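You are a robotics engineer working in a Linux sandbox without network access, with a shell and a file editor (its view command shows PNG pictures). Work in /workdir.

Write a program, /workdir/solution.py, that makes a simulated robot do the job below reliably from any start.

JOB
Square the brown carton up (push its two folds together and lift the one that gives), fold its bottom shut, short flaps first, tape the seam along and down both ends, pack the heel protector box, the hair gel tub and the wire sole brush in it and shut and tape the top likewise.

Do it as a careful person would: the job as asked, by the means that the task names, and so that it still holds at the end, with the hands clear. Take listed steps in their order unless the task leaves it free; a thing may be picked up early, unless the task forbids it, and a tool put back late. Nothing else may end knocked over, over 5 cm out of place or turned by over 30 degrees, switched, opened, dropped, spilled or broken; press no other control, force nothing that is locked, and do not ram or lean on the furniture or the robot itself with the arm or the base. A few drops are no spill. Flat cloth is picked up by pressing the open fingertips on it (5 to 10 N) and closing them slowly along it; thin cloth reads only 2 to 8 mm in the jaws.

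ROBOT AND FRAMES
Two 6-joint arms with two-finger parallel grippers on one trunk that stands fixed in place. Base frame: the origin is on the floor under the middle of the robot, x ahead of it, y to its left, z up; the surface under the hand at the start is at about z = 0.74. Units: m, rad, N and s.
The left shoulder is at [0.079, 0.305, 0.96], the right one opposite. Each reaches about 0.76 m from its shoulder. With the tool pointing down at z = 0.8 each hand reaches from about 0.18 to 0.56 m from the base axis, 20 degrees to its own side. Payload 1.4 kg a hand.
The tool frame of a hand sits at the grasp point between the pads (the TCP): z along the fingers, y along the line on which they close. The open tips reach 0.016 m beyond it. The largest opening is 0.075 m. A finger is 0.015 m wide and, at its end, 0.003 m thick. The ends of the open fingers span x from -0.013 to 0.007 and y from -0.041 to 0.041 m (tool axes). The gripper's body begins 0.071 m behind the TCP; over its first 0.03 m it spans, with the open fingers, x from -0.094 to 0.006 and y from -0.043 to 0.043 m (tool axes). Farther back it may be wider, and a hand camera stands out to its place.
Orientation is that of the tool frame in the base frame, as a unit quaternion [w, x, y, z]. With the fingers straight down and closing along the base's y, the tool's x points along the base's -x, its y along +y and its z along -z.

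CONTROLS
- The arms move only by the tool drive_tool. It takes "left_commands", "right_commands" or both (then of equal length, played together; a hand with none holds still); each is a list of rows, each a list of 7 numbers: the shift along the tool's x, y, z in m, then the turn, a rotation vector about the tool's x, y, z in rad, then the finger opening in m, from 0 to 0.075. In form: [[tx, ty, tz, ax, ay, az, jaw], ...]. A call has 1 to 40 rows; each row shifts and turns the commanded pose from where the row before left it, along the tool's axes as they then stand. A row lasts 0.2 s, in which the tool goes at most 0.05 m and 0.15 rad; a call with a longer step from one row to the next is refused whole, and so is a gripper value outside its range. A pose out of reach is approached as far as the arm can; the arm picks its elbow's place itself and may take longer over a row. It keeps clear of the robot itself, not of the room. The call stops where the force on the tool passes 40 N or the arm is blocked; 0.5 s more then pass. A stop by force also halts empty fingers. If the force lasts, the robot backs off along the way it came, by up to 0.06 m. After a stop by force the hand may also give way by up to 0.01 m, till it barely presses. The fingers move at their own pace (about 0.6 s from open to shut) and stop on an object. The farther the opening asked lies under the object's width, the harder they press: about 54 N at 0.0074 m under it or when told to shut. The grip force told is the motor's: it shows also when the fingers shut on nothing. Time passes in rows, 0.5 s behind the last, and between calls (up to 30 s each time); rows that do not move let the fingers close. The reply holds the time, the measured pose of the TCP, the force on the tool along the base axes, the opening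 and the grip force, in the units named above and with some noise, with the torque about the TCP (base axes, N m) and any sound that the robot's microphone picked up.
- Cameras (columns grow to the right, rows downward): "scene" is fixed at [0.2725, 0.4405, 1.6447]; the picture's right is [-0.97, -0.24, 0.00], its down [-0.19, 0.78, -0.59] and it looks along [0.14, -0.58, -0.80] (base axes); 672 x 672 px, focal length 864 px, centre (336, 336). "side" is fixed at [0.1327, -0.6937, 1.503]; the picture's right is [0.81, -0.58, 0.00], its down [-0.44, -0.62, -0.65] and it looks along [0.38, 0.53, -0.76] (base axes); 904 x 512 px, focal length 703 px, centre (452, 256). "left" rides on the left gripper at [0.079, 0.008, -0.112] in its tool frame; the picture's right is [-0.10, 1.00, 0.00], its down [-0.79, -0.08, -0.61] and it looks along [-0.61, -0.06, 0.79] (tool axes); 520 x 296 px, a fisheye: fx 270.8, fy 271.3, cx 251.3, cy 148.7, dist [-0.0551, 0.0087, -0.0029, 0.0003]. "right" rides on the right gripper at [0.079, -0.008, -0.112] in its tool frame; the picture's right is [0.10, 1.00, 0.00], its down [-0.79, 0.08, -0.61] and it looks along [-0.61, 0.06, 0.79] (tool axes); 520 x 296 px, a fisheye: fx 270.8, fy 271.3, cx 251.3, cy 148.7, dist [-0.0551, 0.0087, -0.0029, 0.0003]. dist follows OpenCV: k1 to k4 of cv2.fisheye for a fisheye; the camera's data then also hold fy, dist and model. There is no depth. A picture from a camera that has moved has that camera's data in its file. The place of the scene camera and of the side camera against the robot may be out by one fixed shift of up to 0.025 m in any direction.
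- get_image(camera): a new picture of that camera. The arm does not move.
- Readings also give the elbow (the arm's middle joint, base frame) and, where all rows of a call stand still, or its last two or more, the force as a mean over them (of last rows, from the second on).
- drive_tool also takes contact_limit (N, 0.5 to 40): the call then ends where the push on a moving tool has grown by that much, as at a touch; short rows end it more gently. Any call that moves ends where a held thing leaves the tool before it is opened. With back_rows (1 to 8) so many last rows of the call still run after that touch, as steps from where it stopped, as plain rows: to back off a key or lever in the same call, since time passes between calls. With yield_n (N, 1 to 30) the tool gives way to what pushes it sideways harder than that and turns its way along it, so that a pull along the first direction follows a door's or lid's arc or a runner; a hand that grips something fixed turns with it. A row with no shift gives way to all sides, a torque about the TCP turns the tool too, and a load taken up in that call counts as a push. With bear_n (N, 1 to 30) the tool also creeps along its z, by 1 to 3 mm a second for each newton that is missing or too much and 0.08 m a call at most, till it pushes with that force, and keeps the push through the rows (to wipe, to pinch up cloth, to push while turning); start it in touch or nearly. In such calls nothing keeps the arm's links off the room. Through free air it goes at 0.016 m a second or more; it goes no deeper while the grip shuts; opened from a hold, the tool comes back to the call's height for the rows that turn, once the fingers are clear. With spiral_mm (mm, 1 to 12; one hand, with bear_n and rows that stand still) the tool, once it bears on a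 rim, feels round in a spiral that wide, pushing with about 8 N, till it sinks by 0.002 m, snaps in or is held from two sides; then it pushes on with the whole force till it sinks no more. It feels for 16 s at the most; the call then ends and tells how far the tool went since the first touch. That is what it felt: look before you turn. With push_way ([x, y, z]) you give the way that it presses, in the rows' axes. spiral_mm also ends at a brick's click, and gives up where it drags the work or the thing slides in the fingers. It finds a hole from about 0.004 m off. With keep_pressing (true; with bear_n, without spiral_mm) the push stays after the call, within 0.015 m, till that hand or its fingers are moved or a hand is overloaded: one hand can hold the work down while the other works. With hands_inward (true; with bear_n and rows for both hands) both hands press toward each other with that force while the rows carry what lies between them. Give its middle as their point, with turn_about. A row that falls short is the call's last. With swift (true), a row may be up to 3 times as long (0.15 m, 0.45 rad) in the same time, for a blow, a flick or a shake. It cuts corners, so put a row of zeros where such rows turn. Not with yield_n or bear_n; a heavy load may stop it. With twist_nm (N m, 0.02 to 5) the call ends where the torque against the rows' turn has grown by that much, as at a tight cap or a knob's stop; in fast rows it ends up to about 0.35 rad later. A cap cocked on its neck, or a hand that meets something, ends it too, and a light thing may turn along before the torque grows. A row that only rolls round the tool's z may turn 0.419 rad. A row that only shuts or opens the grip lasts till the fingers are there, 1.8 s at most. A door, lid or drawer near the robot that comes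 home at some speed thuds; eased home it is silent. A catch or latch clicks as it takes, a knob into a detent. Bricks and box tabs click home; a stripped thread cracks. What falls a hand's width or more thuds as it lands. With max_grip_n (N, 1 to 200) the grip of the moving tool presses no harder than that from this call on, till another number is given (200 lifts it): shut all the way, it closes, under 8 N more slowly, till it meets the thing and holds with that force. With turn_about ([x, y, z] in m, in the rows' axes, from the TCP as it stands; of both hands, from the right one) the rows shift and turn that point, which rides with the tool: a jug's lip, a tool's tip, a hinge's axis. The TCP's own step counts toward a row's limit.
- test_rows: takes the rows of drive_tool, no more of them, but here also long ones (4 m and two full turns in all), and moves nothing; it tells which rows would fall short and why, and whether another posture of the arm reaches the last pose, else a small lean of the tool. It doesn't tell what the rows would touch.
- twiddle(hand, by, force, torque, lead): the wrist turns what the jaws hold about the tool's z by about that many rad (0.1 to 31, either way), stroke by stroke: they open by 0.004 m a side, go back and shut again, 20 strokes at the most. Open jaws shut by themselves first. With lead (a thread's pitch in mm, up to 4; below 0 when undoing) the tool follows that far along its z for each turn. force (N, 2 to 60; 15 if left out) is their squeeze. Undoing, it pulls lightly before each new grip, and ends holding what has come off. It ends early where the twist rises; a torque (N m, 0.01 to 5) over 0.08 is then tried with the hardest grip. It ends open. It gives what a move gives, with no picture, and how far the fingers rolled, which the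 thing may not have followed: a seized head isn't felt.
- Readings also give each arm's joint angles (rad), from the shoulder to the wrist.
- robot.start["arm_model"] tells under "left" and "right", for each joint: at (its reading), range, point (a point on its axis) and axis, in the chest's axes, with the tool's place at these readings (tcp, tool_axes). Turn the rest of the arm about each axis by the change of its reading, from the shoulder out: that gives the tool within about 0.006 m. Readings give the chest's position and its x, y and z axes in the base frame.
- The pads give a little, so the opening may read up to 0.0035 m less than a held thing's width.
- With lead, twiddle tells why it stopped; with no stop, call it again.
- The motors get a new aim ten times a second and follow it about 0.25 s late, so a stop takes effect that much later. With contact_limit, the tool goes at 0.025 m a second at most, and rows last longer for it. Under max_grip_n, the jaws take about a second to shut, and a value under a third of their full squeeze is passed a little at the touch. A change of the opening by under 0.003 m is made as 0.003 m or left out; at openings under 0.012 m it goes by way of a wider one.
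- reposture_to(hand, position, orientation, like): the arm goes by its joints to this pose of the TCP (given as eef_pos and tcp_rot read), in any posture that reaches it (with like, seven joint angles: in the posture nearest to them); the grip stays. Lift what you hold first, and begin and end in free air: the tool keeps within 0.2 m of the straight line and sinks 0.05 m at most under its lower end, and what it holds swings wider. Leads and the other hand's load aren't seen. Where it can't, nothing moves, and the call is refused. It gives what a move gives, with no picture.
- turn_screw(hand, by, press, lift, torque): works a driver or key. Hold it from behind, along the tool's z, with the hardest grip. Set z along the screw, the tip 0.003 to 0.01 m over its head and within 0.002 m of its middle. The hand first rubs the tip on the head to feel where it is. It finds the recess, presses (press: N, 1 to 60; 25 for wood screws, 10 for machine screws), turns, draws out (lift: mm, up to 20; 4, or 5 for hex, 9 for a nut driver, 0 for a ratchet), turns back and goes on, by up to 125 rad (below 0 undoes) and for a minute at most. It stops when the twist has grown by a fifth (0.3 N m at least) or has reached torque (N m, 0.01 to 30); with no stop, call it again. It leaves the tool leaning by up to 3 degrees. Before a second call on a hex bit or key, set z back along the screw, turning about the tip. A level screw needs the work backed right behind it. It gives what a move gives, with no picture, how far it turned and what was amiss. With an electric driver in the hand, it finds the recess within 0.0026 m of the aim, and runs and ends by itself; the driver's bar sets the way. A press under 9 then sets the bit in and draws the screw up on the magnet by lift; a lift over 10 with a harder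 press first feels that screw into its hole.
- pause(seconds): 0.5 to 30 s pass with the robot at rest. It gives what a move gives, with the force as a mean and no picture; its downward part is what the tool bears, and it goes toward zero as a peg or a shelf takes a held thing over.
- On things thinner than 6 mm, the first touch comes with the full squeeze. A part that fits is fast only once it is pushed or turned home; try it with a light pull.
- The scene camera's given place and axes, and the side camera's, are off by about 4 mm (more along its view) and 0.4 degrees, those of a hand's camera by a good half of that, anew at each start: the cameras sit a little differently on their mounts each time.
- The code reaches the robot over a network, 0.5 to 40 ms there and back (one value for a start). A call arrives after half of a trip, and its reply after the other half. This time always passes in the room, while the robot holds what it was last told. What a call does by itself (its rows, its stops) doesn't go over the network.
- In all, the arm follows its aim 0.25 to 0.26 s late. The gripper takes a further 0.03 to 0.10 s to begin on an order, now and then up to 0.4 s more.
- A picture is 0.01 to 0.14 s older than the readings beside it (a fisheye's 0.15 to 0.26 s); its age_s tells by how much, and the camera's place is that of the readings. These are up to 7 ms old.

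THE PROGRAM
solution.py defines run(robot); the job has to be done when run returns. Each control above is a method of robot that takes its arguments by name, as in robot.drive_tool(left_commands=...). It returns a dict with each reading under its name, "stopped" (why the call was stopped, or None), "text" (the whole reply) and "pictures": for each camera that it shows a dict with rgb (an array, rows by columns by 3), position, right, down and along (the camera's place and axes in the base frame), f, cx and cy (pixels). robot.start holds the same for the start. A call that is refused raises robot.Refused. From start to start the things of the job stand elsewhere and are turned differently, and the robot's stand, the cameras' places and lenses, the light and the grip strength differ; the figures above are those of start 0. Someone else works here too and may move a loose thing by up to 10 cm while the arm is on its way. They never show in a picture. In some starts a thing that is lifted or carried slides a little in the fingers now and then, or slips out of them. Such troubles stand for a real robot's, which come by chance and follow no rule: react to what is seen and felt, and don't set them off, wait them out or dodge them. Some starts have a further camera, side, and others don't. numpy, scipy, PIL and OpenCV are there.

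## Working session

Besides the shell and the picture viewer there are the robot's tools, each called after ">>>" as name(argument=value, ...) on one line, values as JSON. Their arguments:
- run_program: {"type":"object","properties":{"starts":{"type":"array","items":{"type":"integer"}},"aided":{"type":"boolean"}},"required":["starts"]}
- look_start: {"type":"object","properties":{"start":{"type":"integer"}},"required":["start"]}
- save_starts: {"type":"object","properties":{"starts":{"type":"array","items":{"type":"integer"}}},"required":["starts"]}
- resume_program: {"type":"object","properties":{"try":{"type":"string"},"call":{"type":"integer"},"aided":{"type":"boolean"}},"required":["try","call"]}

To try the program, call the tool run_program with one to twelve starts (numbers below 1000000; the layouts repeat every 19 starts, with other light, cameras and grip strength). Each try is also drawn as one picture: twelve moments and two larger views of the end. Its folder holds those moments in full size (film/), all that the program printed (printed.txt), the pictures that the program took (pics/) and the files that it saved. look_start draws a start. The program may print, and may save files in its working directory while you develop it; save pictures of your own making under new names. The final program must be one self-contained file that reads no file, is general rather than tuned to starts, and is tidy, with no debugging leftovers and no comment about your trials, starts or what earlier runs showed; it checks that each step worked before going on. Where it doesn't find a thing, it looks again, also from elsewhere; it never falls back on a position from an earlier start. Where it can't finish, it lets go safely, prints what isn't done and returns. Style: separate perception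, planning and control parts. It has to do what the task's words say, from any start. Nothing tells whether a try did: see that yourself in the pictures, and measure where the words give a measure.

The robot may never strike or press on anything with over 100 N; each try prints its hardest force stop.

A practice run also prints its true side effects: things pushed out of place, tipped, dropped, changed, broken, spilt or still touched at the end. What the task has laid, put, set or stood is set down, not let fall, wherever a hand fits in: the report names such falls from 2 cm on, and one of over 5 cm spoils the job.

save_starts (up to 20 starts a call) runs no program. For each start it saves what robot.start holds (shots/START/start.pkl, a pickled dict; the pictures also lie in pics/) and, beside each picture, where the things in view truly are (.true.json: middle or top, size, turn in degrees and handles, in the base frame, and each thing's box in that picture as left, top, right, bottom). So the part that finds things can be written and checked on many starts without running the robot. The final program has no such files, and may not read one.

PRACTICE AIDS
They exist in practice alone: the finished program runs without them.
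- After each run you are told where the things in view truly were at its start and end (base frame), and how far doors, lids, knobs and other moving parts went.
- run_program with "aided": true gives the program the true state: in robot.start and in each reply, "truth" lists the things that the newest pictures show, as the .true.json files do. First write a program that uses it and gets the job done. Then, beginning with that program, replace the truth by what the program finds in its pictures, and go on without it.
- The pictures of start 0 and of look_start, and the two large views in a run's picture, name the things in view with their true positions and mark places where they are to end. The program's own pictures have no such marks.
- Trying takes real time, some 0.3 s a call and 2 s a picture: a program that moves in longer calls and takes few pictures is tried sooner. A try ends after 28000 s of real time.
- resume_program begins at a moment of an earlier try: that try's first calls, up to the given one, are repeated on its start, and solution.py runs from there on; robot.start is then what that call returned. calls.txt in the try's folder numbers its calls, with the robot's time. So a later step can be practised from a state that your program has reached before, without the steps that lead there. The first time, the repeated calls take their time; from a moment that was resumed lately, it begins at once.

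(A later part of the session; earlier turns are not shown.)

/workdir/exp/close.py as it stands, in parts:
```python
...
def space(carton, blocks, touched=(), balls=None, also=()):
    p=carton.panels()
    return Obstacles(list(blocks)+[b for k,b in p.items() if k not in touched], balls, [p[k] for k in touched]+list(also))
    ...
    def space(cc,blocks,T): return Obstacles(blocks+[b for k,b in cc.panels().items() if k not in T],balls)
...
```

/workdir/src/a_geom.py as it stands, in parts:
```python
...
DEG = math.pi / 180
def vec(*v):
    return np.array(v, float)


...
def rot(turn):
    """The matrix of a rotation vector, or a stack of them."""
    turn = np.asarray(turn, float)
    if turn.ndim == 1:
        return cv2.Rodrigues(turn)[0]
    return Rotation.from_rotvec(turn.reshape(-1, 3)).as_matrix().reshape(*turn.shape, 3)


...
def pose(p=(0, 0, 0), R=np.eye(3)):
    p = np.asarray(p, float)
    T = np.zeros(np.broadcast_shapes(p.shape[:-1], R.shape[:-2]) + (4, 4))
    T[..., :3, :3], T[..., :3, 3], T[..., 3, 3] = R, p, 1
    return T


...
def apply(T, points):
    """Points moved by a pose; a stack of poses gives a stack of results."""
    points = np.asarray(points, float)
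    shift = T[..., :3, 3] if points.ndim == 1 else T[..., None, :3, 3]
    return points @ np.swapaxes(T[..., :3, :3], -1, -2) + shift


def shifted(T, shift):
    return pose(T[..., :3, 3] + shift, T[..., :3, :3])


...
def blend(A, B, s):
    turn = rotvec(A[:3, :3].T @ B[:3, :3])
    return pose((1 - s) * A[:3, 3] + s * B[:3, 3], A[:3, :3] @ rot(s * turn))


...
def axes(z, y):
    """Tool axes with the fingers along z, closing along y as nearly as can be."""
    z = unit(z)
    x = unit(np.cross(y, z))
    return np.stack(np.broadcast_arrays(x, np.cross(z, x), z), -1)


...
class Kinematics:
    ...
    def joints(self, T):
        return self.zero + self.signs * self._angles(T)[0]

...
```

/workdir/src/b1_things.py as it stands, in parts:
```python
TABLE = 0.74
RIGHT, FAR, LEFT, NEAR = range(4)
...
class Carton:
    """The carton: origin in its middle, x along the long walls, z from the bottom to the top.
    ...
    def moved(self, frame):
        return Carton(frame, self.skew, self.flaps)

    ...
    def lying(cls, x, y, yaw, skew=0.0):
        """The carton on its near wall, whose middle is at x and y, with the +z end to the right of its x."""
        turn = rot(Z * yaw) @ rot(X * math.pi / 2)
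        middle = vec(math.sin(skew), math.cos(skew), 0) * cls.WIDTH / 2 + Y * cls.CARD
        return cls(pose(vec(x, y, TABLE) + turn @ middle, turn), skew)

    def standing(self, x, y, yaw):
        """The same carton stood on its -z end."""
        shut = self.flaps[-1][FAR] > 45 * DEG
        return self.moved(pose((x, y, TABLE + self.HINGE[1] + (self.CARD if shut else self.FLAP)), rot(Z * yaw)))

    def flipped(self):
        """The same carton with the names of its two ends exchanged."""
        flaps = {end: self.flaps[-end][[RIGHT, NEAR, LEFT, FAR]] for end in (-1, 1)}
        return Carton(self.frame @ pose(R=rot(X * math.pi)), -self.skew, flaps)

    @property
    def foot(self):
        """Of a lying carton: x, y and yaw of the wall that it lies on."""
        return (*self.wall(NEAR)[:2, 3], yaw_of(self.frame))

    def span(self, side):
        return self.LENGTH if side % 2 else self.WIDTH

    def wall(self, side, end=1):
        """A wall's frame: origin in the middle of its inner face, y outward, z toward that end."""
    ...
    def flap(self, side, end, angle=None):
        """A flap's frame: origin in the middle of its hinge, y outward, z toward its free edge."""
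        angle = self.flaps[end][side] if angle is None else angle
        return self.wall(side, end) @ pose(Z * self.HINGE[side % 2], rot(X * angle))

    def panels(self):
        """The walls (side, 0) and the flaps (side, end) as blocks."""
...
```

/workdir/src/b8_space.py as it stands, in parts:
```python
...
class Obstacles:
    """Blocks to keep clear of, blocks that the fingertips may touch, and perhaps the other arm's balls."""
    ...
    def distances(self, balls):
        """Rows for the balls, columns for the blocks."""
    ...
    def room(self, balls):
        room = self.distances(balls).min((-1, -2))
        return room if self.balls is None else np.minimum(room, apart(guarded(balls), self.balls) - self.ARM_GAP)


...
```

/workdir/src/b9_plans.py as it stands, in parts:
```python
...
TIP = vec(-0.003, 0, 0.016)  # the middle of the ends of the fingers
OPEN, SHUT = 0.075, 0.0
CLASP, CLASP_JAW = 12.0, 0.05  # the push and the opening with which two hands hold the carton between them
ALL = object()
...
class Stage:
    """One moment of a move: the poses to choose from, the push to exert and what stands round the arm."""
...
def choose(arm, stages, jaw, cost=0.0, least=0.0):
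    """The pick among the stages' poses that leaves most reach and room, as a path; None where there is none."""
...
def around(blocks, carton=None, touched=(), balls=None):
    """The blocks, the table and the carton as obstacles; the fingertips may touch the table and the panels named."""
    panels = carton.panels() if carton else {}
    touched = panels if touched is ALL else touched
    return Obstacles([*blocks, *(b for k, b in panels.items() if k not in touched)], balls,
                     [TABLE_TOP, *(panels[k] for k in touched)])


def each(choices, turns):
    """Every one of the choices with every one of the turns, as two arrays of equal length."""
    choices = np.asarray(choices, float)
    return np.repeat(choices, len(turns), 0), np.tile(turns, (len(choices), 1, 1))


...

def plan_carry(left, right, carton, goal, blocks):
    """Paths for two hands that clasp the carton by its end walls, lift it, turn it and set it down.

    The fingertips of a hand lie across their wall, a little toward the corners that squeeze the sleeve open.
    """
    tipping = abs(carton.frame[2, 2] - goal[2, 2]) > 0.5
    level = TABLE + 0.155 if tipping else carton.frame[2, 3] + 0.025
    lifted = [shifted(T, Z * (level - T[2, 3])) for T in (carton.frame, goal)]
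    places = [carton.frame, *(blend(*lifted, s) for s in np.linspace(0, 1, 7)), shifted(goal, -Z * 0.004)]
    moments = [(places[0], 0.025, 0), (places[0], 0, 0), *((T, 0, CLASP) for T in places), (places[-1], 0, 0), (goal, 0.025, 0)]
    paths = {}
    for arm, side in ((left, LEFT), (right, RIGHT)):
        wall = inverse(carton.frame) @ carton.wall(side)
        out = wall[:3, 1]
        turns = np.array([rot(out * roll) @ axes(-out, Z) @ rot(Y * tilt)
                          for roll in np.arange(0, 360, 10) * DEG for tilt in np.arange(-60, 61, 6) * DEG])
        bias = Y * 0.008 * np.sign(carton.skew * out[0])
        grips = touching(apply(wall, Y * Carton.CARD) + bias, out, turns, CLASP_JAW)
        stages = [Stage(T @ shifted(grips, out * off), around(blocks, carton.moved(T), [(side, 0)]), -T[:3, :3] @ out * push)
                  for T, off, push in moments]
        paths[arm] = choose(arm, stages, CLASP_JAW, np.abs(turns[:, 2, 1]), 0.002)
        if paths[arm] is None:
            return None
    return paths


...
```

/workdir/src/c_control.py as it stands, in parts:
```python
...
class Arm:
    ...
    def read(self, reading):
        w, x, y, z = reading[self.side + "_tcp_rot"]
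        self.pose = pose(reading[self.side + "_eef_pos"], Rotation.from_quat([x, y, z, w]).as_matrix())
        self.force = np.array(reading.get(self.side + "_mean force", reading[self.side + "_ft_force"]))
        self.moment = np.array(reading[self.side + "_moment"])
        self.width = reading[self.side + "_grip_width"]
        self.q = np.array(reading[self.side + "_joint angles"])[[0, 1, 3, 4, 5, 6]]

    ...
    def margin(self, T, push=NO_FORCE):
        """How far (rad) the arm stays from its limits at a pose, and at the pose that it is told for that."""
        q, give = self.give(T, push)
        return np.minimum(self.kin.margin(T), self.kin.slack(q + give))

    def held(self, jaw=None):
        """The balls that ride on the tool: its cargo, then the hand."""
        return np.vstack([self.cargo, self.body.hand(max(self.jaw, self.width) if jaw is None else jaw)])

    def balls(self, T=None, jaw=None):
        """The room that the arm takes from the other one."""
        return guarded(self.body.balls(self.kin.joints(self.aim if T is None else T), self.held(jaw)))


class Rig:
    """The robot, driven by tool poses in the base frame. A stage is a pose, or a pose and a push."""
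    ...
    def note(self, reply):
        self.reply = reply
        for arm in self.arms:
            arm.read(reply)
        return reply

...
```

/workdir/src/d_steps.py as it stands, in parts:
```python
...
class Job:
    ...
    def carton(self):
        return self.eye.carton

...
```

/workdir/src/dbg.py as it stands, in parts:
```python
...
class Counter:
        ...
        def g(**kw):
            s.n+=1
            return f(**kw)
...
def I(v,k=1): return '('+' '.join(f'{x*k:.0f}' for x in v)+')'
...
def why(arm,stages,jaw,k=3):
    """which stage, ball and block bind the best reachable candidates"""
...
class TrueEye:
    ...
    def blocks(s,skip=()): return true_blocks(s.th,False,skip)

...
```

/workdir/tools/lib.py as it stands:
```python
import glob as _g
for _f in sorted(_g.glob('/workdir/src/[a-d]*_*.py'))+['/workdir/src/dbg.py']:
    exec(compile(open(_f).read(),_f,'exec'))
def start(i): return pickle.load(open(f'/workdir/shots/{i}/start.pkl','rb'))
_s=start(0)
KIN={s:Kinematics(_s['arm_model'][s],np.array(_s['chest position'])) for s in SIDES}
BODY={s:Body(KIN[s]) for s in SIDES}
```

View /workdir/tmp/a.png

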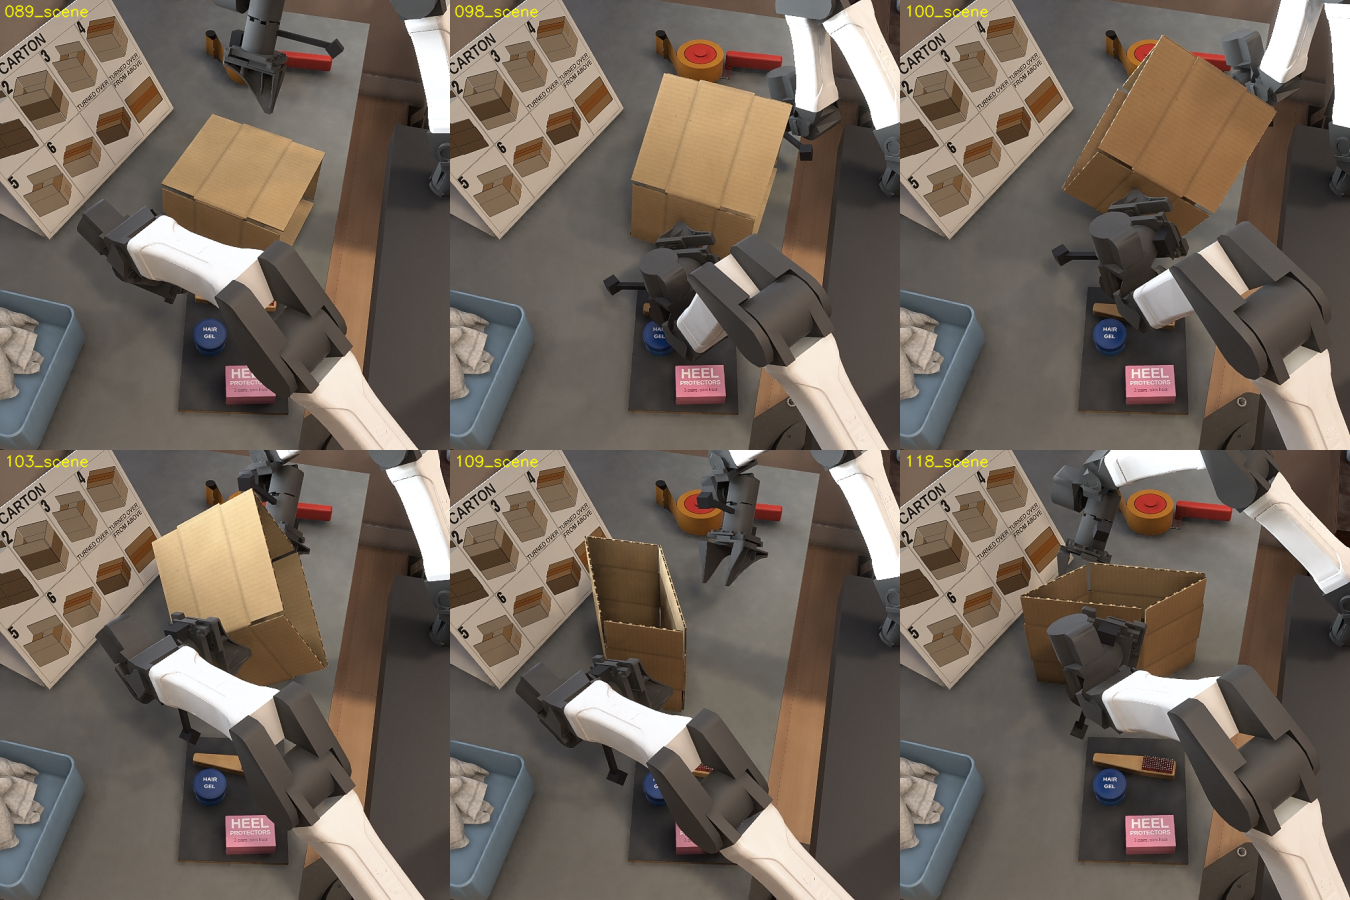

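```bash
cd /workdir; for r in 016 017 018 019 020; do echo "## $r"; awk '/^def run\(robot\)/{p=1} p' runs/${r}_start15/solution.py | cut -c1-220 | head -24; cut -c1-170 runs/${r}_start15/printed.txt | head -14; done | head -120
```

```text
## 016
def run(robot):
    rig=get_rig(robot); L,R=rig.arms
    snap(rig,'a','scene'); B=true_box(things(rig.reply)); c=B[:3,3]; yaw=yaw_of(B)+90*DEG; print(box_str(things(rig.reply)))
    def sq(c,s,alpha,out=0.0,F=0.0,yaw=yaw):
        lam=45*DEG if s>0 else 50*DEG
        Rm=rot(Z*yaw)@rot(-Y*alpha)@rot(-X*s*lam)@hand(-90*DEG)
        n=rot(Z*yaw)@Y*s
        return (tip_pose(c+n*(0.106+out),Rm),-n*F)
    both=lambda *st_: {L:[sq(a[0],1,*a[1:]) for a in st_],R:[sq(a[0],-1,*a[1:]) for a in st_]}
    a0=62*DEG
    for a,s in ((L,1),(R,-1)): rig.reposture(a,shifted(a.pose,Z*0.08)); rig.grip(a,OPEN)
    for a,s in ((L,1),(R,-1)): rig.glide(a,sq(c+Z*0.1,s,a0,0.04)[0])
    rig.follow(both((c,a0,0.03),(c,a0,0.0),(c,a0,0.0,4)),speed=0.08); st(rig,'squeeze'); snap(rig,'sq','scene','side')
    c1=vec(0.42,-0.085,0.875)
    rig.follow(both((c+Z*0.03,a0,0,4))); st(rig,'lift')
    rig.follow(both(*[(c+Z*0.03+(c1-c-Z*0.03)*min(1,k/4),a0-k*9.5*DEG,0,4) for k in range(1,10)])); st(rig,'turned')
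    c2=c1-Z*0.023; a1=a0-85*DEG
    rig.follow(both((c2,a1,0,4)),speed=0.05); st(rig,'down')
    rig.follow(both((c2,a1,0,0),(c2,a1,0.03),(c2+Z*0.05,0,0.07)),speed=0.08); st(rig,'free')
    mark(rig); snap(rig,'up','scene','side')
resume at [95.7     0.3899  0.2022  0.8685  0.4542 -0.2614  0.9372] nearest 0.14864568611298476
box(413 -112 808) yaw-85 up(100 8 0)
[squeeze] L(390 -2 816) lag(-4 -6 2) F(-2 4 2) R(414 -231 816) lag(0 -1 3) F(2 -6 2) box(411 -113 809) yaw-85 up(100 9 -0)|W 89 89|b 4 0 0 0|t 0 0 0 0  
[lift] L(390 -1 840) lag(-4 -5 -4) F(1 3 -2) R(413 -229 842) lag(-0 1 -2) F(2 -6 -1) box(411 -111 825) yaw-84 up(99 11 -10)|W 86 86|b 4 0 0 0|t 0 0 0 0  
[turned] L(419 14 905) lag(4 -18 19) F(-6 1 2) R(435 -195 901) lag(2 8 16) F(-8 2 4) box(409 -91 809) yaw-86 up(100 8 -0)|W 90 90|b 1 0 0 0|t 0 0 1 0  
[down] L(428 14 902) lag(13 -18 39) F(3 4 9) R(443 -194 896) lag(10 8 35) F(-4 -2 10) box(414 -91 812) yaw-86 up(99 8 -7)|W 90 90|b 1 0 0 0|t 0 0 4 0  
!!MARGIN right 0.01
[free] L(405 100 913) lag(-0 -2 -0) F(6 -1 1) R(436 -271 910) lag(1 2 -2) F(2 -1 -4) box(410 -107 807) yaw-85 up(100 8 0)|W 76 76|b 1 0 0 0|t 0 0 1 0  
MARK  t 121.5 call 15
## 017
def run(robot):
    rig=get_rig(robot); L,R=rig.arms
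    snap(rig,'a','scene'); B=true_box(things(rig.reply)); yaw=yaw_of(B)+90*DEG
    lying=pose(B[:3,3],rot(Z*yaw)@np.column_stack([Y,-Z,-X]))
    def grasp(C,beta,out=0,psi=-45*DEG):
        F=Carton(C).flap(-Y,-beta*DEG)
        z=rot(Y*psi)@-Z
        return F@pose(vec(0,0.0018,0.044)-z*out,axes(z,Y))
    for a in (L,R): rig.reposture(a,shifted(a.pose,Z*0.08))
    rig.grip(L,0.05); rig.glide(R,pose([0.36,-0.42,0.97],hand(0,20*DEG)))
    g=grasp(lying,12); print(L.kin.margin(g),L.kin.margin(grasp(lying,12,0.06)))
    rig.glide(L,grasp(lying,12,0.06)); rig.move(L,g,speed=0.08); rig.grip(L,SHUT); st(rig,'pinch',[L]); print(L.width)
    snap(rig,'pinch','scene','left'); mark(rig)
    up=pose([0.42,-0.13,0.854],rot(Z*15*DEG)@np.column_stack([Y,-X,Z]))
    for s in (0.2,0.4,0.6,0.8,1.0):
        T=grasp(shifted(blend(lying,up,s),Z*0.03*min(1,s*3)),12-s*32)
        rig.move(L,T); st(rig,f's{s}',[L])
    rig.rest(); print(L.force)
    snap(rig,'hang','scene')
    rig.move(L,grasp(up,-20),speed=0.05); st(rig,'down',[L])
    rig.grip(L,0.05); rig.move(L,grasp(up,-20,0.06)); st(rig,'free',[L])
    mark(rig); snap(rig,'up','scene')
resume at [95.7     0.3899  0.2022  0.8685  0.4542 -0.2614  0.9372] nearest 0.12853524808393996
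0.29378342082672093 0.20108405237551086
[pinch] L(321 -120 885) lag(-2 -1 1) F(-1 1 1) box(443 -184 804) yaw-74 up(96 28 -0)|W 68 68|b 1 0 0 0|t 0 0 0 0  
0.0
MARK  t 110.7 call 11
[s0.2] L(350 -120 930) lag(0 1 -2) F(0 -5 -4) box(443 -184 804) yaw-74 up(96 28 -0)|W 68 68|b 1 0 0 0|t 0 0 0 0  
[s0.4] L(380 -120 960) lag(-0 1 -4) F(2 -2 -2) box(443 -184 804) yaw-74 up(96 28 -0)|W 68 68|b 1 0 0 0|t 0 0 0 0  
[s0.6] L(411 -119 979) lag(-2 0 3) F(-2 2 -0) box(443 -184 804) yaw-74 up(96 28 -0)|W 68 68|b 1 0 0 0|t 0 0 0 0  
[s0.8] L(441 -117 981) lag(-2 1 2) F(-5 6 -3) box(443 -184 804) yaw-74 up(96 28 -0)|W 68 68|b 1 0 0 0|t 0 0 0 0  
[s1.0] L(469 -116 975) lag(-1 1 1) F(-8 8 -3) box(443 -184 804) yaw-74 up(96 28 -0)|W 68 68|b 1 0 0 0|t 0 0 0 0  
[-3.07  3.   -1.04]
[down] L(470 -117 948) lag(0 -0 4) F(-0 -2 2) box(443 -184 804) yaw-74 up(96 28 -0)|W 68 68|b 1 0 0 0|t 0 0 0 0  
[free] L(446 -80 984) lag(1 -1 0) F(2 -2 0) box(443 -184 804) yaw-74 up(96 28 -0)|W 68 68|b 1 0 0 0|t 0 0 0 0  
MARK  t 121.0 call 22
## 018
def run(robot):
    rig=get_rig(robot); L,R=rig.arms
    MEM['th']=things(pickle.load(open('/workdir/runs/011_start15/s003_e_scene.pkl','rb'))|{'truth':None}) ; th=see(rig); c=true_carton(th); print(box_str(th),c.skew/DEG, list(th))
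    for a in (L,R): rig.reposture(a,shifted(a.pose,Z*0.05))
    B=true_blocks(th)
    # left fingertip holds the lower wall's flap down; right fingertip shears the sleeve by its upper corners
    u=c.frame[:3,0]
    p=apply(c.wall(3),[0,0.0036,0]); Rr=hand(0,10*DEG)
    rig.travel(R,tip_pose(p+Z*0.03,Rr),B,jaw=SHUT)
    rig.move(R,tip_pose(p,Rr),(tip_pose(p,Rr),-Z*7),speed=0.05); st(rig,'on',[R]); mark(rig)
    def at(a): return tip_pose(p+0.13*(u*(math.cos(a*DEG)-math.cos(86.4*DEG))+Z*(math.sin(a*DEG)-1)),Rr)
    now=86.4
    for a in (75,60,100,115):
        rig.move(R,*[(at(x),-Z*5) for x in np.linspace(now,a,5)],speed=0.04); st(rig,f'to{a}',[R])
        rig.move(R,shifted(at(a),Z*0.03),speed=0.03); rig.rest(1); st(rig,'  free',[R])
        cc=true_carton(things(rig.reply)); now=90+cc.skew/DEG
        p=apply(cc.wall(3),[0,0.0036,0])-(at(now)[:3,3]-at(86.4)[:3,3])
        rig.move(R,shifted(at(now),Z*0.02),at(now),speed=0.08)
resume at [95.7     0.3899  0.2022  0.8685  0.4542 -0.2614  0.9372] nearest 0.12853524808393996
box(413 -112 809) yaw-85 up(100 8 0) -3.5999999999999948 ['brown carton', 'heel protector box', 'hair gel tub', 'wire sole brush', 'brown carton right wall', 'brown carto
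[on] R(408 -116 893) lag(-2 -0 0) F(1 -0 8) box(413 -112 809) yaw-85 up(100 8 -0)|W 86 86|b 0 0 0 0|t 0 0 0 0  
MARK  t 101.7 call 7
[to75] R(410 -144 888) lag(-3 -3 -0) F(1 -2 4) box(414 -127 806) yaw-86 up(100 8 -0)|W 73 73|b 0 0 0 0|t 0 0 0 0  
[  free] R(412 -143 915) lag(-1 -1 -3) F(0 -0 -1) box(414 -127 806) yaw-86 up(100 8 -0)|W 73 73|b 0 0 0 0|t 0 0 0 0  
[to60] R(414 -178 871) lag(-1 -6 -5) F(2 -1 3) C[0.413 -0.108 0.742] y-86 t0|W 55 55|b 0 0 0 0|t 0 0 0 0  
[  free] R(415 -173 903) lag(0 -1 -2) F(2 1 0) box(414 -139 800) yaw-86 up(100 7 -0)|W 61 61|b 0 0 0 0|t 0 0 0 0  
[to100] R(403 -92 894) lag(-5 -7 3) F(-6 -3 4) box(406 -91 809) yaw-86 up(100 7 -0)|W 88 88|b 0 0 0 0|t 0 0 0 0  
[  free] R(408 -86 921) lag(1 -0 0) F(1 0 0) box(407 -93 809) yaw-86 up(100 7 -0)|W 86 86|b 0 0 0 0|t 0 0 0 0  
[to115] R(400 -31 881) lag(1 3 1) F(-3 -2 4) box(404 -60 802) yaw-86 up(100 7 -0)|W 116 116|b 0 0 0 0|t 0 0 0 0  
[  free] R(399 -34 907) lag(-0 -0 -4) F(0 -0 -1) box(406 -92 809) yaw-86 up(100 7 0)|W 86 86|b 0 0 0 0|t 0 0 0 0  
## 019
def run(robot):
    rig=get_rig(robot); L,R=rig.arms
    th=see(rig); c=true_carton(th); lying=c.frame
    def grasp(C,beta,out=0,psi=45*DEG):
        F=c.moved(C).flap(3,-1,-beta*DEG)
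        z=rot(Y*psi)@-Z
        T=[F@pose(vec(0,0.0018,0.044)-z*out,axes(z,Y*s)) for s in (1,-1)]
        return max(T,key=L.kin.margin)
    psi=max((45*DEG,-45*DEG),key=lambda p:L.kin.margin(grasp(lying,12,0,p))); grasp.__defaults__=(0,psi)
    for a in (L,R): rig.reposture(a,shifted(a.pose,Z*0.05))
    B=true_blocks(th)
    rig.travel(R,pose([0.36,-0.42,0.97],hand(0,20*DEG)),B)
    g=grasp(lying,12); print(L.kin.margin(g),L.kin.margin(grasp(lying,12,0.06)))
    rig.travel(L,grasp(lying,12,0.06),B,jaw=0.05); rig.move(L,g,speed=0.08); rig.grip(L,SHUT); st(rig,'pinch',[L]); print(L.width)
    snap(rig,'pinch','scene','left'); mark(rig)
    up=pose([0.42,-0.13,0.854],rot(Z*11*DEG)@rot(Y*90*DEG)@lying[:3,:3])
    for s in (0.2,0.4,0.6,0.8,1.0):
        T=grasp(shifted(blend(lying,up,s),Z*0.03*min(1,s*3)),12-s*32)
        rig.move(L,T); st(rig,f's{s}',[L])
    rig.rest(); print(L.force)
    snap(rig,'hang','scene')
```

```bash
cd /workdir; for r in 019 020; do echo "## $r"; awk '/^def run\(robot\)/{p=1} p' runs/${r}_start15/solution.py | cut -c1-220 | tail -12; cut -c1-150 runs/${r}_start15/printed.txt | head -14; done; python3 - <<'E'
import json
d=json.load(open('/workdir/shots/15/pics/'+[f for f in __import__('os').listdir('/workdir/shots/15/pics') if f.endswith('scene.true.json')][0]))
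d=d.get('things',d) if isinstance(d,dict) else d
for t in d[:7]: print({k:v for k,v in t.items() if k!='box'})
E
```

```text
## 019
    g=grasp(lying,12); print(L.kin.margin(g),L.kin.margin(grasp(lying,12,0.06)))
    rig.travel(L,grasp(lying,12,0.06),B,jaw=0.05); rig.move(L,g,speed=0.08); rig.grip(L,SHUT); st(rig,'pinch',[L]); print(L.width)
    snap(rig,'pinch','scene','left'); mark(rig)
    up=pose([0.42,-0.13,0.854],rot(Z*11*DEG)@rot(Y*90*DEG)@lying[:3,:3])
    for s in (0.2,0.4,0.6,0.8,1.0):
        T=grasp(shifted(blend(lying,up,s),Z*0.03*min(1,s*3)),12-s*32)
        rig.move(L,T); st(rig,f's{s}',[L])
    rig.rest(); print(L.force)
    snap(rig,'hang','scene')
    rig.move(L,grasp(up,-20),speed=0.05); st(rig,'down',[L])
    rig.grip(L,0.05); rig.move(L,grasp(up,-20,0.06)); st(rig,'free',[L])
    mark(rig); snap(rig,'up','scene')
resume at [95.7     0.3899  0.2022  0.8685  0.4542 -0.2614  0.9372] nearest 0.12853524808393996
0.3038622713893866 0.21082018399734936
[pinch] L(324 -126 904) lag(2 -3 20) F(-1 2 3) box(414 -113 817) yaw-85 up(100 9 -1)|W 79 79|b 0 0 0 -13|t 0 0 0 0  
0.0027
MARK  t 110.0 call 11
[s0.2] L(353 -127 938) lag(3 -0 7) F(2 -1 -3) box(420 -111 833) yaw-82 up(97 13 -23)|W 79 79|b 0 0 0 -13|t 0 0 ? 0  
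[s0.4] L(386 -128 968) lag(5 1 4) F(-0 2 -0) box(429 -111 851) yaw-79 up(88 15 -45)|W 79 79|b 0 0 0 -11|t 0 0 ? 0  
[s0.6] L(419 -129 986) lag(6 2 10) F(-2 5 -0) box(436 -114 864) yaw-77 up(75 16 -65)|W 78 78|b 0 0 0 -8|t 0 0 ? 0  
[s0.8] L(450 -131 990) lag(5 0 11) F(-6 7 -2) box(440 -117 869) yaw-74 up(56 16 -81)|W 76 76|b 0 0 0 -6|t 0 0 ? 0  
[s1.0] L(476 -132 984) lag(4 -1 10) F(-8 9 -3) box(436 -123 871) yaw-73 up(30 13 -95)|W 74 74|b 0 0 0 -2|t 0 0 ? 0  
[-2.84  3.2  -1.09]
[down] L(483 -139 971) lag(11 -8 28) F(5 -4 5) box(440 -125 863) yaw-73 up(22 7 -97)|W 66 66|b 0 0 0 5|t -0 0 8 0  
[free] L(452 -97 984) lag(1 -1 -2) F(-1 1 -2) box(442 -116 867) yaw-73 up(25 8 -96)|W 73 73|b 0 0 0 2|t -0 0 2 0  
MARK  t 120.0 call 22
## 020
    for a in (R,L): rig.travel(a,at(sides[a],0,a,out=0.03)[0],B,jaw=SHUT)
    mark(rig)
    now=0
    for goal in (90,125):
        rig.follow({a:[at(sides[a],now,a)] for a in (L,R)},speed=0.08)
        for g in np.arange(now+30,goal+29,30).clip(0,goal):
            rig.follow({a:[at(sides[a],x,a,3) for x in (g-20,g-10,g)] for a in (L,R)},speed=0.06); st(rig,f'f{g}')
        snap(rig,f'f{goal}','side')
        rig.follow({a:[at(sides[a],x,a) for x in np.arange(goal,-1,-15)] for a in (L,R)},speed=0.1); st(rig,'free',[])
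        now=int(things(rig.reply).get('brown carton left bottom flap',{'now':30})['now'])-5
    mark(rig)
    snap(rig,'end','side')
resume at [120.       0.452   -0.0969   0.9842   0.3587  -0.4172   0.9692] nearest 0.00037416573867745675
[stand] L(482 -67 1040) lag(1 -1 -6) F(-0 -0 -1) box(483 -102 854) yaw-74 up(0 0 -100)|W 73 73|b 0 0 0 1|t -0 ? 1 0  
MARK  t 130.2 call 29
[f30] L(429 -14 964) lag(-1 7 4) F(-5 7 1) R(488 -191 964) lag(1 -8 3) F(3 -5 4) box(485 -102 854) yaw-72 up(-0 -0 -100)|W 73 73|b 15 14 -2 -2|t -0 0 
[f60] L(431 -21 953) lag(1 22 9) F(-8 12 5) R(492 -183 952) lag(5 -21 7) F(-1 -6 5) box(486 -102 854) yaw-72 up(-0 -0 -100)|W 73 73|b 26 27 -5 -6|t -0
[f90] L(432 -13 927) lag(3 40 8) F(-5 11 6) R(501 -186 937) lag(14 -34 18) F(-0 -6 8) box(488 -101 854) yaw-69 up(-0 -0 -100)|W 74 74|b 32 31 -7 -7|t 
[free] box(478 -98 854) yaw-66 up(0 -0 -100)|W 77 77|b 13 13 -2 -1|t -0 0 -0 1  
[f38] L(429 -24 962) lag(-1 4 4) F(-2 6 2) R(487 -180 961) lag(0 -3 4) F(1 -3 3) box(479 -97 854) yaw-64 up(-0 -0 -100)|W 76 76|b 25 25 -4 -4|t -0 0 -
[f68] L(431 -34 956) lag(1 13 17) F(-4 7 8) R(496 -180 946) lag(10 -22 8) F(6 -5 8) box(480 -97 854) yaw-64 up(0 0 -100)|W 76 76|b 38 29 -8 -5|t -0 0 
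[f98] L(436 -41 945) lag(6 12 33) F(-8 10 11) R(507 -184 929) lag(20 -33 18) F(2 -7 9) box(483 -95 854) yaw-64 up(-0 -0 -100)|W 76 76|b 53 30 -15 -5|t
[f125] L(441 -38 907) lag(11 9 19) F(0 2 6) R(511 -183 912) lag(24 -26 24) F(3 -3 12) box(477 -84 854) yaw-64 up(-0 -0 -100)|W 87 87|b 102 15 -3 -1|t 
[free] box(455 -54 854) yaw-65 up(0 0 -100)|W 86 86|b 53 14 -3 -1|t -0 0 -1 1  
MARK  t 146.4 call 43
{'name': 'brown carton', 'centre': [0.442, -0.12, 0.742], 'size': [0.2, 0.096, 0.004], 'yaw': -86.0, 'tilt': 0, 'foot_top_z': [0.74, 0.743]}
{'name': 'heel protector box', 'centre': [0.568, 0.175, 0.764], 'size': [0.075, 0.05, 0.032], 'yaw': 72.0, 'tilt': 0, 'foot_top_z': [0.748, 0.78]}
{'name': 'brown carton inside', 'top': [0.4, -0.123, 0.808], 'size': [0.188, 0.118], 'yaw': -86.0}
{'name': 'hair gel tub', 'centre': [0.475, 0.141, 0.766], 'size': [0.054, 0.054, 0.037], 'yaw': 69.0, 'tilt': 0, 'foot_top_z': [0.748, 0.785]}
{'name': 'wire sole brush', 'centre': [0.416, 0.207, 0.761], 'size': [0.14, 0.03, 0.026], 'yaw': 66.0, 'tilt': 0, 'foot_top_z': [0.748, 0.774]}
{'name': 'brown carton left bottom flap', 'centre': [0.362, -0.09, 0.748], 'handles': [[0.339, -0.112, 0.749]], 'moves': 'turns', 'axis': [0.06, -1.0, 0.03], 'pivot': [0.396, -0.088, 0.748], 'now': 0.0, 'shut_open': [90.0, 0.0]}
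{'name': 'brown carton front bottom flap', 'centre': [0.361, -0.125, 0.742], 'handles': [[0.334, -0.095, 0.742]], 'moves': 'turns', 'axis': [-0.06, 1.0, 0.0], 'pivot': [0.394, -0.123, 0.742], 'now': 0.0, 'shut_open': [90.0, 0.0]}
```

View /workdir/tmp/leaf.png

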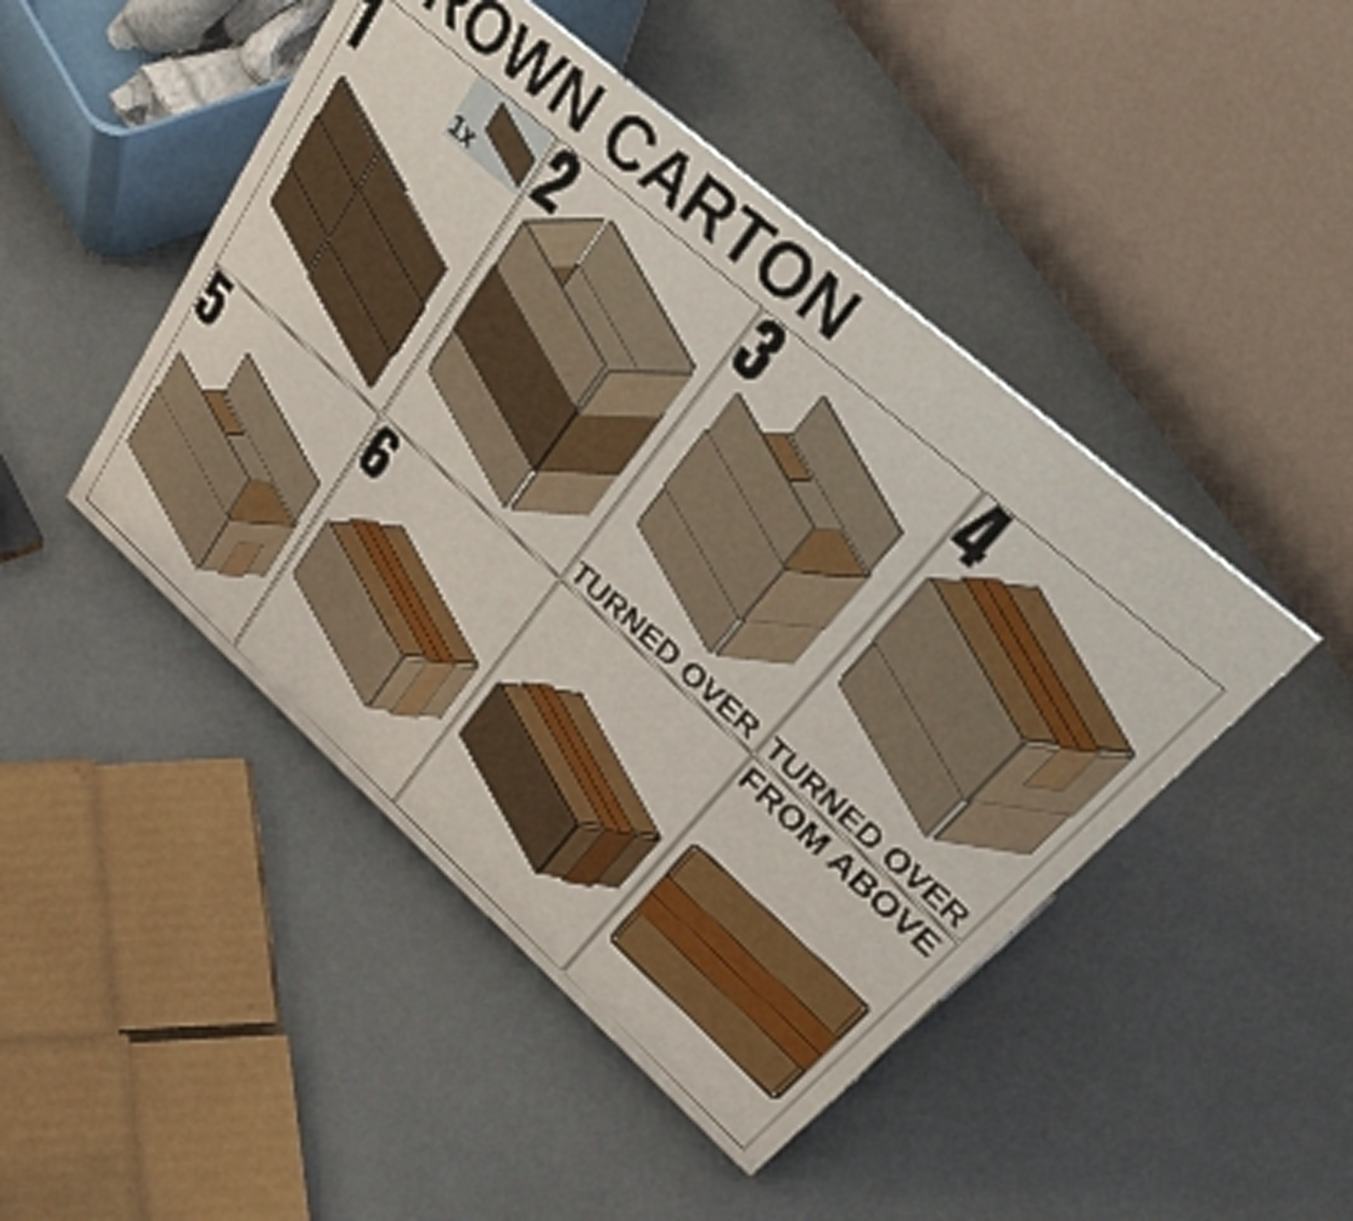

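```bash
cd /workdir
python3 - <<'E'
s=open('src/b9_plans.py').read()
a=s.index("def plan_carry"); b=s.index("\n\n# ====",a)
open('exp/clasp_old.py','w').write(s[a:b])
s=s[:a]+'''def plan_carry(arm, carton, goal, blocks, balls):
    """A path for a hand that pinches a long flap at the +z end, lifts the carton, turns it and sets it down."""
    tipping = carton.frame[2, 2] < 0.5
    level = TABLE + 0.15 if tipping else carton.frame[2, 3] + 0.02
    lifted = [shifted(T, Z * (level - T[2, 3])) for T in (carton.frame, goal)]
    places = [carton.frame, *(blend(*lifted, s) for s in np.linspace(0, 1, 7)), shifted(goal, -Z * 0.003)]
    if min(clearance(carton.moved(T), blocks) for T in places[1:]) < 0.008:
        return None
    slants = np.arange(-60, 61, 6) * DEG
    inward = np.outer(np.sin(slants), X) - np.outer(np.cos(slants), Z)
    along, turns = each(np.arange(-0.06, 0.061, 0.02), np.concatenate([axes(inward, Y), axes(inward, -Y)]))
    pinch = pose(np.outer(along, X) + vec(0, Carton.CARD / 2, 0.048), turns)
    moments = [(places[0], 0.055), *((T, 0) for T in places), (places[-1], 0.055)]
    best = None
    for side in (FAR,) if tipping else (FAR, NEAR):
        stages = []
        for T, back in moments:
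            there = carton.moved(T)
            solid = [panel for key, panel in there.panels().items() if key != (side, 1)]
            stages.append(Stage(there.flap(side, 1) @ pinch @ pose(-Z * back), around(blocks + solid, balls=balls)))
        best = best or choose(arm, stages, PINCH_JAW, 6 * np.abs(along) + 0.5 * np.abs(turns[:, 0, 2]), 0.002)
    return best
'''+s[b:]
s=s.replace('''def each(choices''','''def clearance(carton, blocks):
    """How far the carton's panels stay from the blocks."""
    grid = np.array([(x, 0, z) for x in (-1, -0.5, 0, 0.5, 1) for z in (-1, 0, 1)])
    points = np.vstack([apply(panel.frame, grid * panel.half) for panel in carton.panels().values()])
    return Obstacles(blocks).distances(np.column_stack([points, np.zeros(len(points))])).min() if blocks else np.inf


def each(choices''')
s=s.replace("OPEN, SHUT = 0.075, 0.0\n","OPEN, SHUT, PINCH_JAW = 0.075, 0.0, 0.036\n")
open('src/b9_plans.py','w').write(s)
s=open('src/b1_things.py').read()
s=s.replace('''    @property
    def foot''','''    def reversed(self):
        """The same carton with the names of its opposite sides exchanged."""
        return Carton(self.frame @ pose(R=rot(Z * math.pi)), self.skew, {end: np.roll(self.flaps[end], 2) for end in (-1, 1)})

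    @property
    def foot''')
open('src/b1_things.py','w').write(s)
E
cat > tmp/t.py <<'E'
exec(open('/workdir/tools/lib.py').read())
import time
class Rb: start=start(15)
rig=Rig(Rb); L,R=rig.arms
def tr(c,g):
    s=''
    for a in (L,R):
        p=plan_carry(a,c,g.frame,[],None)
        s+=f'{a.note[0]:.2f}/{a.note[1]*1000:2.0f} ' if p else '   -    '
    return s
t=time.time()
for y0 in (-130,-110,-100,-90,-70,-56):
  for x,y in ((0.42,-0.22),(0.47,-0.2)):
    c=Carton.lying(x,y,y0*DEG,4*DEG)
    print(y0,x,y,'|'.join(tr(c,c.standing(0.40,-0.22,y1*DEG)) for y1 in (-130,-110,-90,-75,-56)))
for y0 in (-130,-110,-90,-70):
    c=c.standing(0.42,-0.2,y0*DEG); print('st',y0,'|'.join(tr(c,c.standing(0.40,-0.22,y1*DEG)) for y1 in (-75,-56)))
print(time.time()-t)
E
python3 tmp/t.py
```

```text
-130 0.42 -0.22    -       -    |   -       -    |   -       -    |   -       -    |   -       -    
-130 0.47 -0.2    -       -    |   -       -    |0.08/16    -    |0.07/21    -    |0.07/21    -    
-110 0.42 -0.22    -       -    |   -       -    |   -       -    |   -       -    |   -       -    
-110 0.47 -0.2    -       -    |   -       -    |   -       -    |   -       -    |   -       -    
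-100 0.42 -0.22    -       -    |   -       -    |   -       -    |   -       -    |   -       -    
-100 0.47 -0.2    -       -    |   -       -    |   -       -    |   -       -    |   -       -    
-90 0.42 -0.22    -       -    |   -       -    |   -       -    |   -       -    |0.10/17    -    
-90 0.47 -0.2    -       -    |   -       -    |   -       -    |   -       -    |0.08/17    -    
-70 0.42 -0.22    -       -    |   -       -    |0.15/16    -    |0.29/29    -    |0.36/37    -    
-70 0.47 -0.2    -       -    |   -       -    |0.12/16    -    |0.25/29    -    |0.32/37    -    
-56 0.42 -0.22    -       -    |   -       -    |0.29/16    -    |0.41/29    -    |0.30/37    -    
-56 0.47 -0.2    -       -    |   -       -    |0.29/16    -    |0.41/29    -    |0.39/37    -    
st -130    -    0.12/37 |   -    0.08/37 
st -110 0.41/36 0.12/37 |0.41/36 0.08/37 
st -90 0.33/16 0.11/36 |0.33/16 0.11/36 
st -70 0.51/29 0.11/36 |0.63/29 0.11/36 
3.070126533508301
```

```bash
cd /workdir; sed -i 's/slants = np.arange(-60, 61, 6) \* DEG\n    inward/X/' src/b9_plans.py; python3 - <<'E'
s=open('/workdir/src/b9_plans.py').read()
s=s.replace("    slants = np.arange(-60, 61, 6) * DEG\n    inward","    slants = np.arange(-80, 81, 5) * DEG\n    inward")
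open('/workdir/src/b9_plans.py','w').write(s)
E
cat >> tmp/t.py <<'E'
_ch=choose
def choose(arm,stages,jaw,*a):
    if arm is L: why(arm,stages,jaw,1)
    return _ch(arm,stages,jaw,*a)
for x in (0.42,0.5):
  c=Carton.lying(x,-0.2,-100*DEG,4*DEG); tr(c,c.standing(0.4,-0.22,-56*DEG))
E
python3 tmp/t.py
```

```text
-130 0.42 -0.22    -       -    |   -       -    |0.08/13    -    |0.08/13    -    |0.08/13    -    
-130 0.47 -0.2    -       -    |   -       -    |0.16/13    -    |0.07/21    -    |0.07/21    -    
-110 0.42 -0.22    -       -    |   -       -    |   -       -    |   -       -    |   -       -    
-110 0.47 -0.2    -       -    |   -       -    |0.09/ 4    -    |0.09/ 4    -    |0.09/ 4    -    
-100 0.42 -0.22    -       -    |   -       -    |   -       -    |   -       -    |0.09/ 5    -    
-100 0.47 -0.2    -       -    |   -       -    |   -       -    |   -       -    |0.10/ 5    -    
-90 0.42 -0.22    -       -    |   -       -    |   -       -    |   -       -    |0.06/36    -    
-90 0.47 -0.2    -       -    |   -       -    |   -       -    |   -       -    |0.06/17    -    
-70 0.42 -0.22    -       -    |   -       -    |0.19/13    -    |0.28/28    -    |0.37/36    -    
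-70 0.47 -0.2    -       -    |   -       -    |0.18/13    -    |0.24/28    -    |0.36/36    -    
-56 0.42 -0.22    -       -    |   -       -    |0.41/13    -    |0.43/28    -    |0.33/35    -    
-56 0.47 -0.2    -       -    |   -       -    |0.38/13    -    |0.47/28    -    |0.43/35    -    
st -130    -    0.12/36 |   -    0.09/36 
st -110 0.32/37 0.12/36 |0.32/37 0.09/36 
st -90 0.33/16 0.11/36 |0.33/16 0.11/36 
st -70 0.56/28 0.11/36 |0.43/35 0.11/36 
3.226818084716797
 z (55 -82 -17) x (-10 14 -98) rooms (-1 -20 -20 -20 -20 -20 -20 -20 -20 -20 -1) ball,block 12 3 (-20)
 z (54 -80 -26) x (-14 21 -97) rooms (13 9 9 9 9 9 9 9 9 9 13) ball,block 12 7 (9)
```

```bash
cd /workdir; cat > tmp/t.py <<'E'
exec(open('/workdir/tools/lib.py').read())
class Rb: start=start(15)
rig=Rig(Rb); L,R=rig.arms
_ch=choose
def choose(arm,stages,jaw,*a):
    m=np.array([arm.margin(s.poses,s.push) for s in stages]); room=np.array([s.space.room(arm.body.balls(arm.kin.joints(s.poses),arm.held(jaw))) for s in stages]).min(0)
    sc=np.where(room>0.004,np.sort(m,0)[3],-9); k=sc.argmax()
    print('  ',I(m[:,k],100),'z',I(stages[1].poses[k][:3,2],100),'x',I(stages[1].poses[k][:3,0],100),'q',I(arm.kin.joints(stages[m[:,k].argmin()].poses[k])/DEG))
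for yaw in (-100,-90,-80):
 for x,y in ((0.40,-0.2),(0.44,-0.2)):
  c=Carton.lying(x,y,yaw*DEG,4*DEG); print(yaw,x,y,end=''); plan_carry(L,c,c.standing(0.4,-0.22,-56*DEG).frame,[],None)
print(L.kin.limits.T/DEG)
E
python3 tmp/t.py
```

```text
-100 0.4 -0.2   (-23 -4 22 61 100 123 120 92 62 79 94) z (57 -82 -0) x (82 57 -0) q (74 51 140 -101 109 -90)
-100 0.44 -0.2   (-18 1 26 63 101 126 116 90 62 79 94) z (57 -82 -0) x (82 57 -0) q (67 51 137 -98 102 -90)
-90 0.4 -0.2   (-16 0 25 67 101 112 123 101 80 95 102) z (71 -71 -0) x (71 71 -0) q (80 51 136 -97 125 -90)
-90 0.44 -0.2   (-13 4 28 69 107 115 120 99 80 95 102) z (71 -71 -0) x (71 71 -0) q (73 51 134 -95 118 -90)
-80 0.4 -0.2   (2 16 37 77 94 107 115 98 83 97 113) z (77 -64 -0) x (64 77 -0) q (84 54 123 -87 134 -90)
-80 0.44 -0.2   (3 17 38 82 91 104 110 94 80 95 102) z (82 -57 -0) x (57 82 -0) q (79 54 123 -86 134 -90)
[[-148.0002  -88.        2.0002  -88.        2.0002 -118.0001]
 [ 173.      118.0001  175.0002   88.      178.0002  118.0001]]
```

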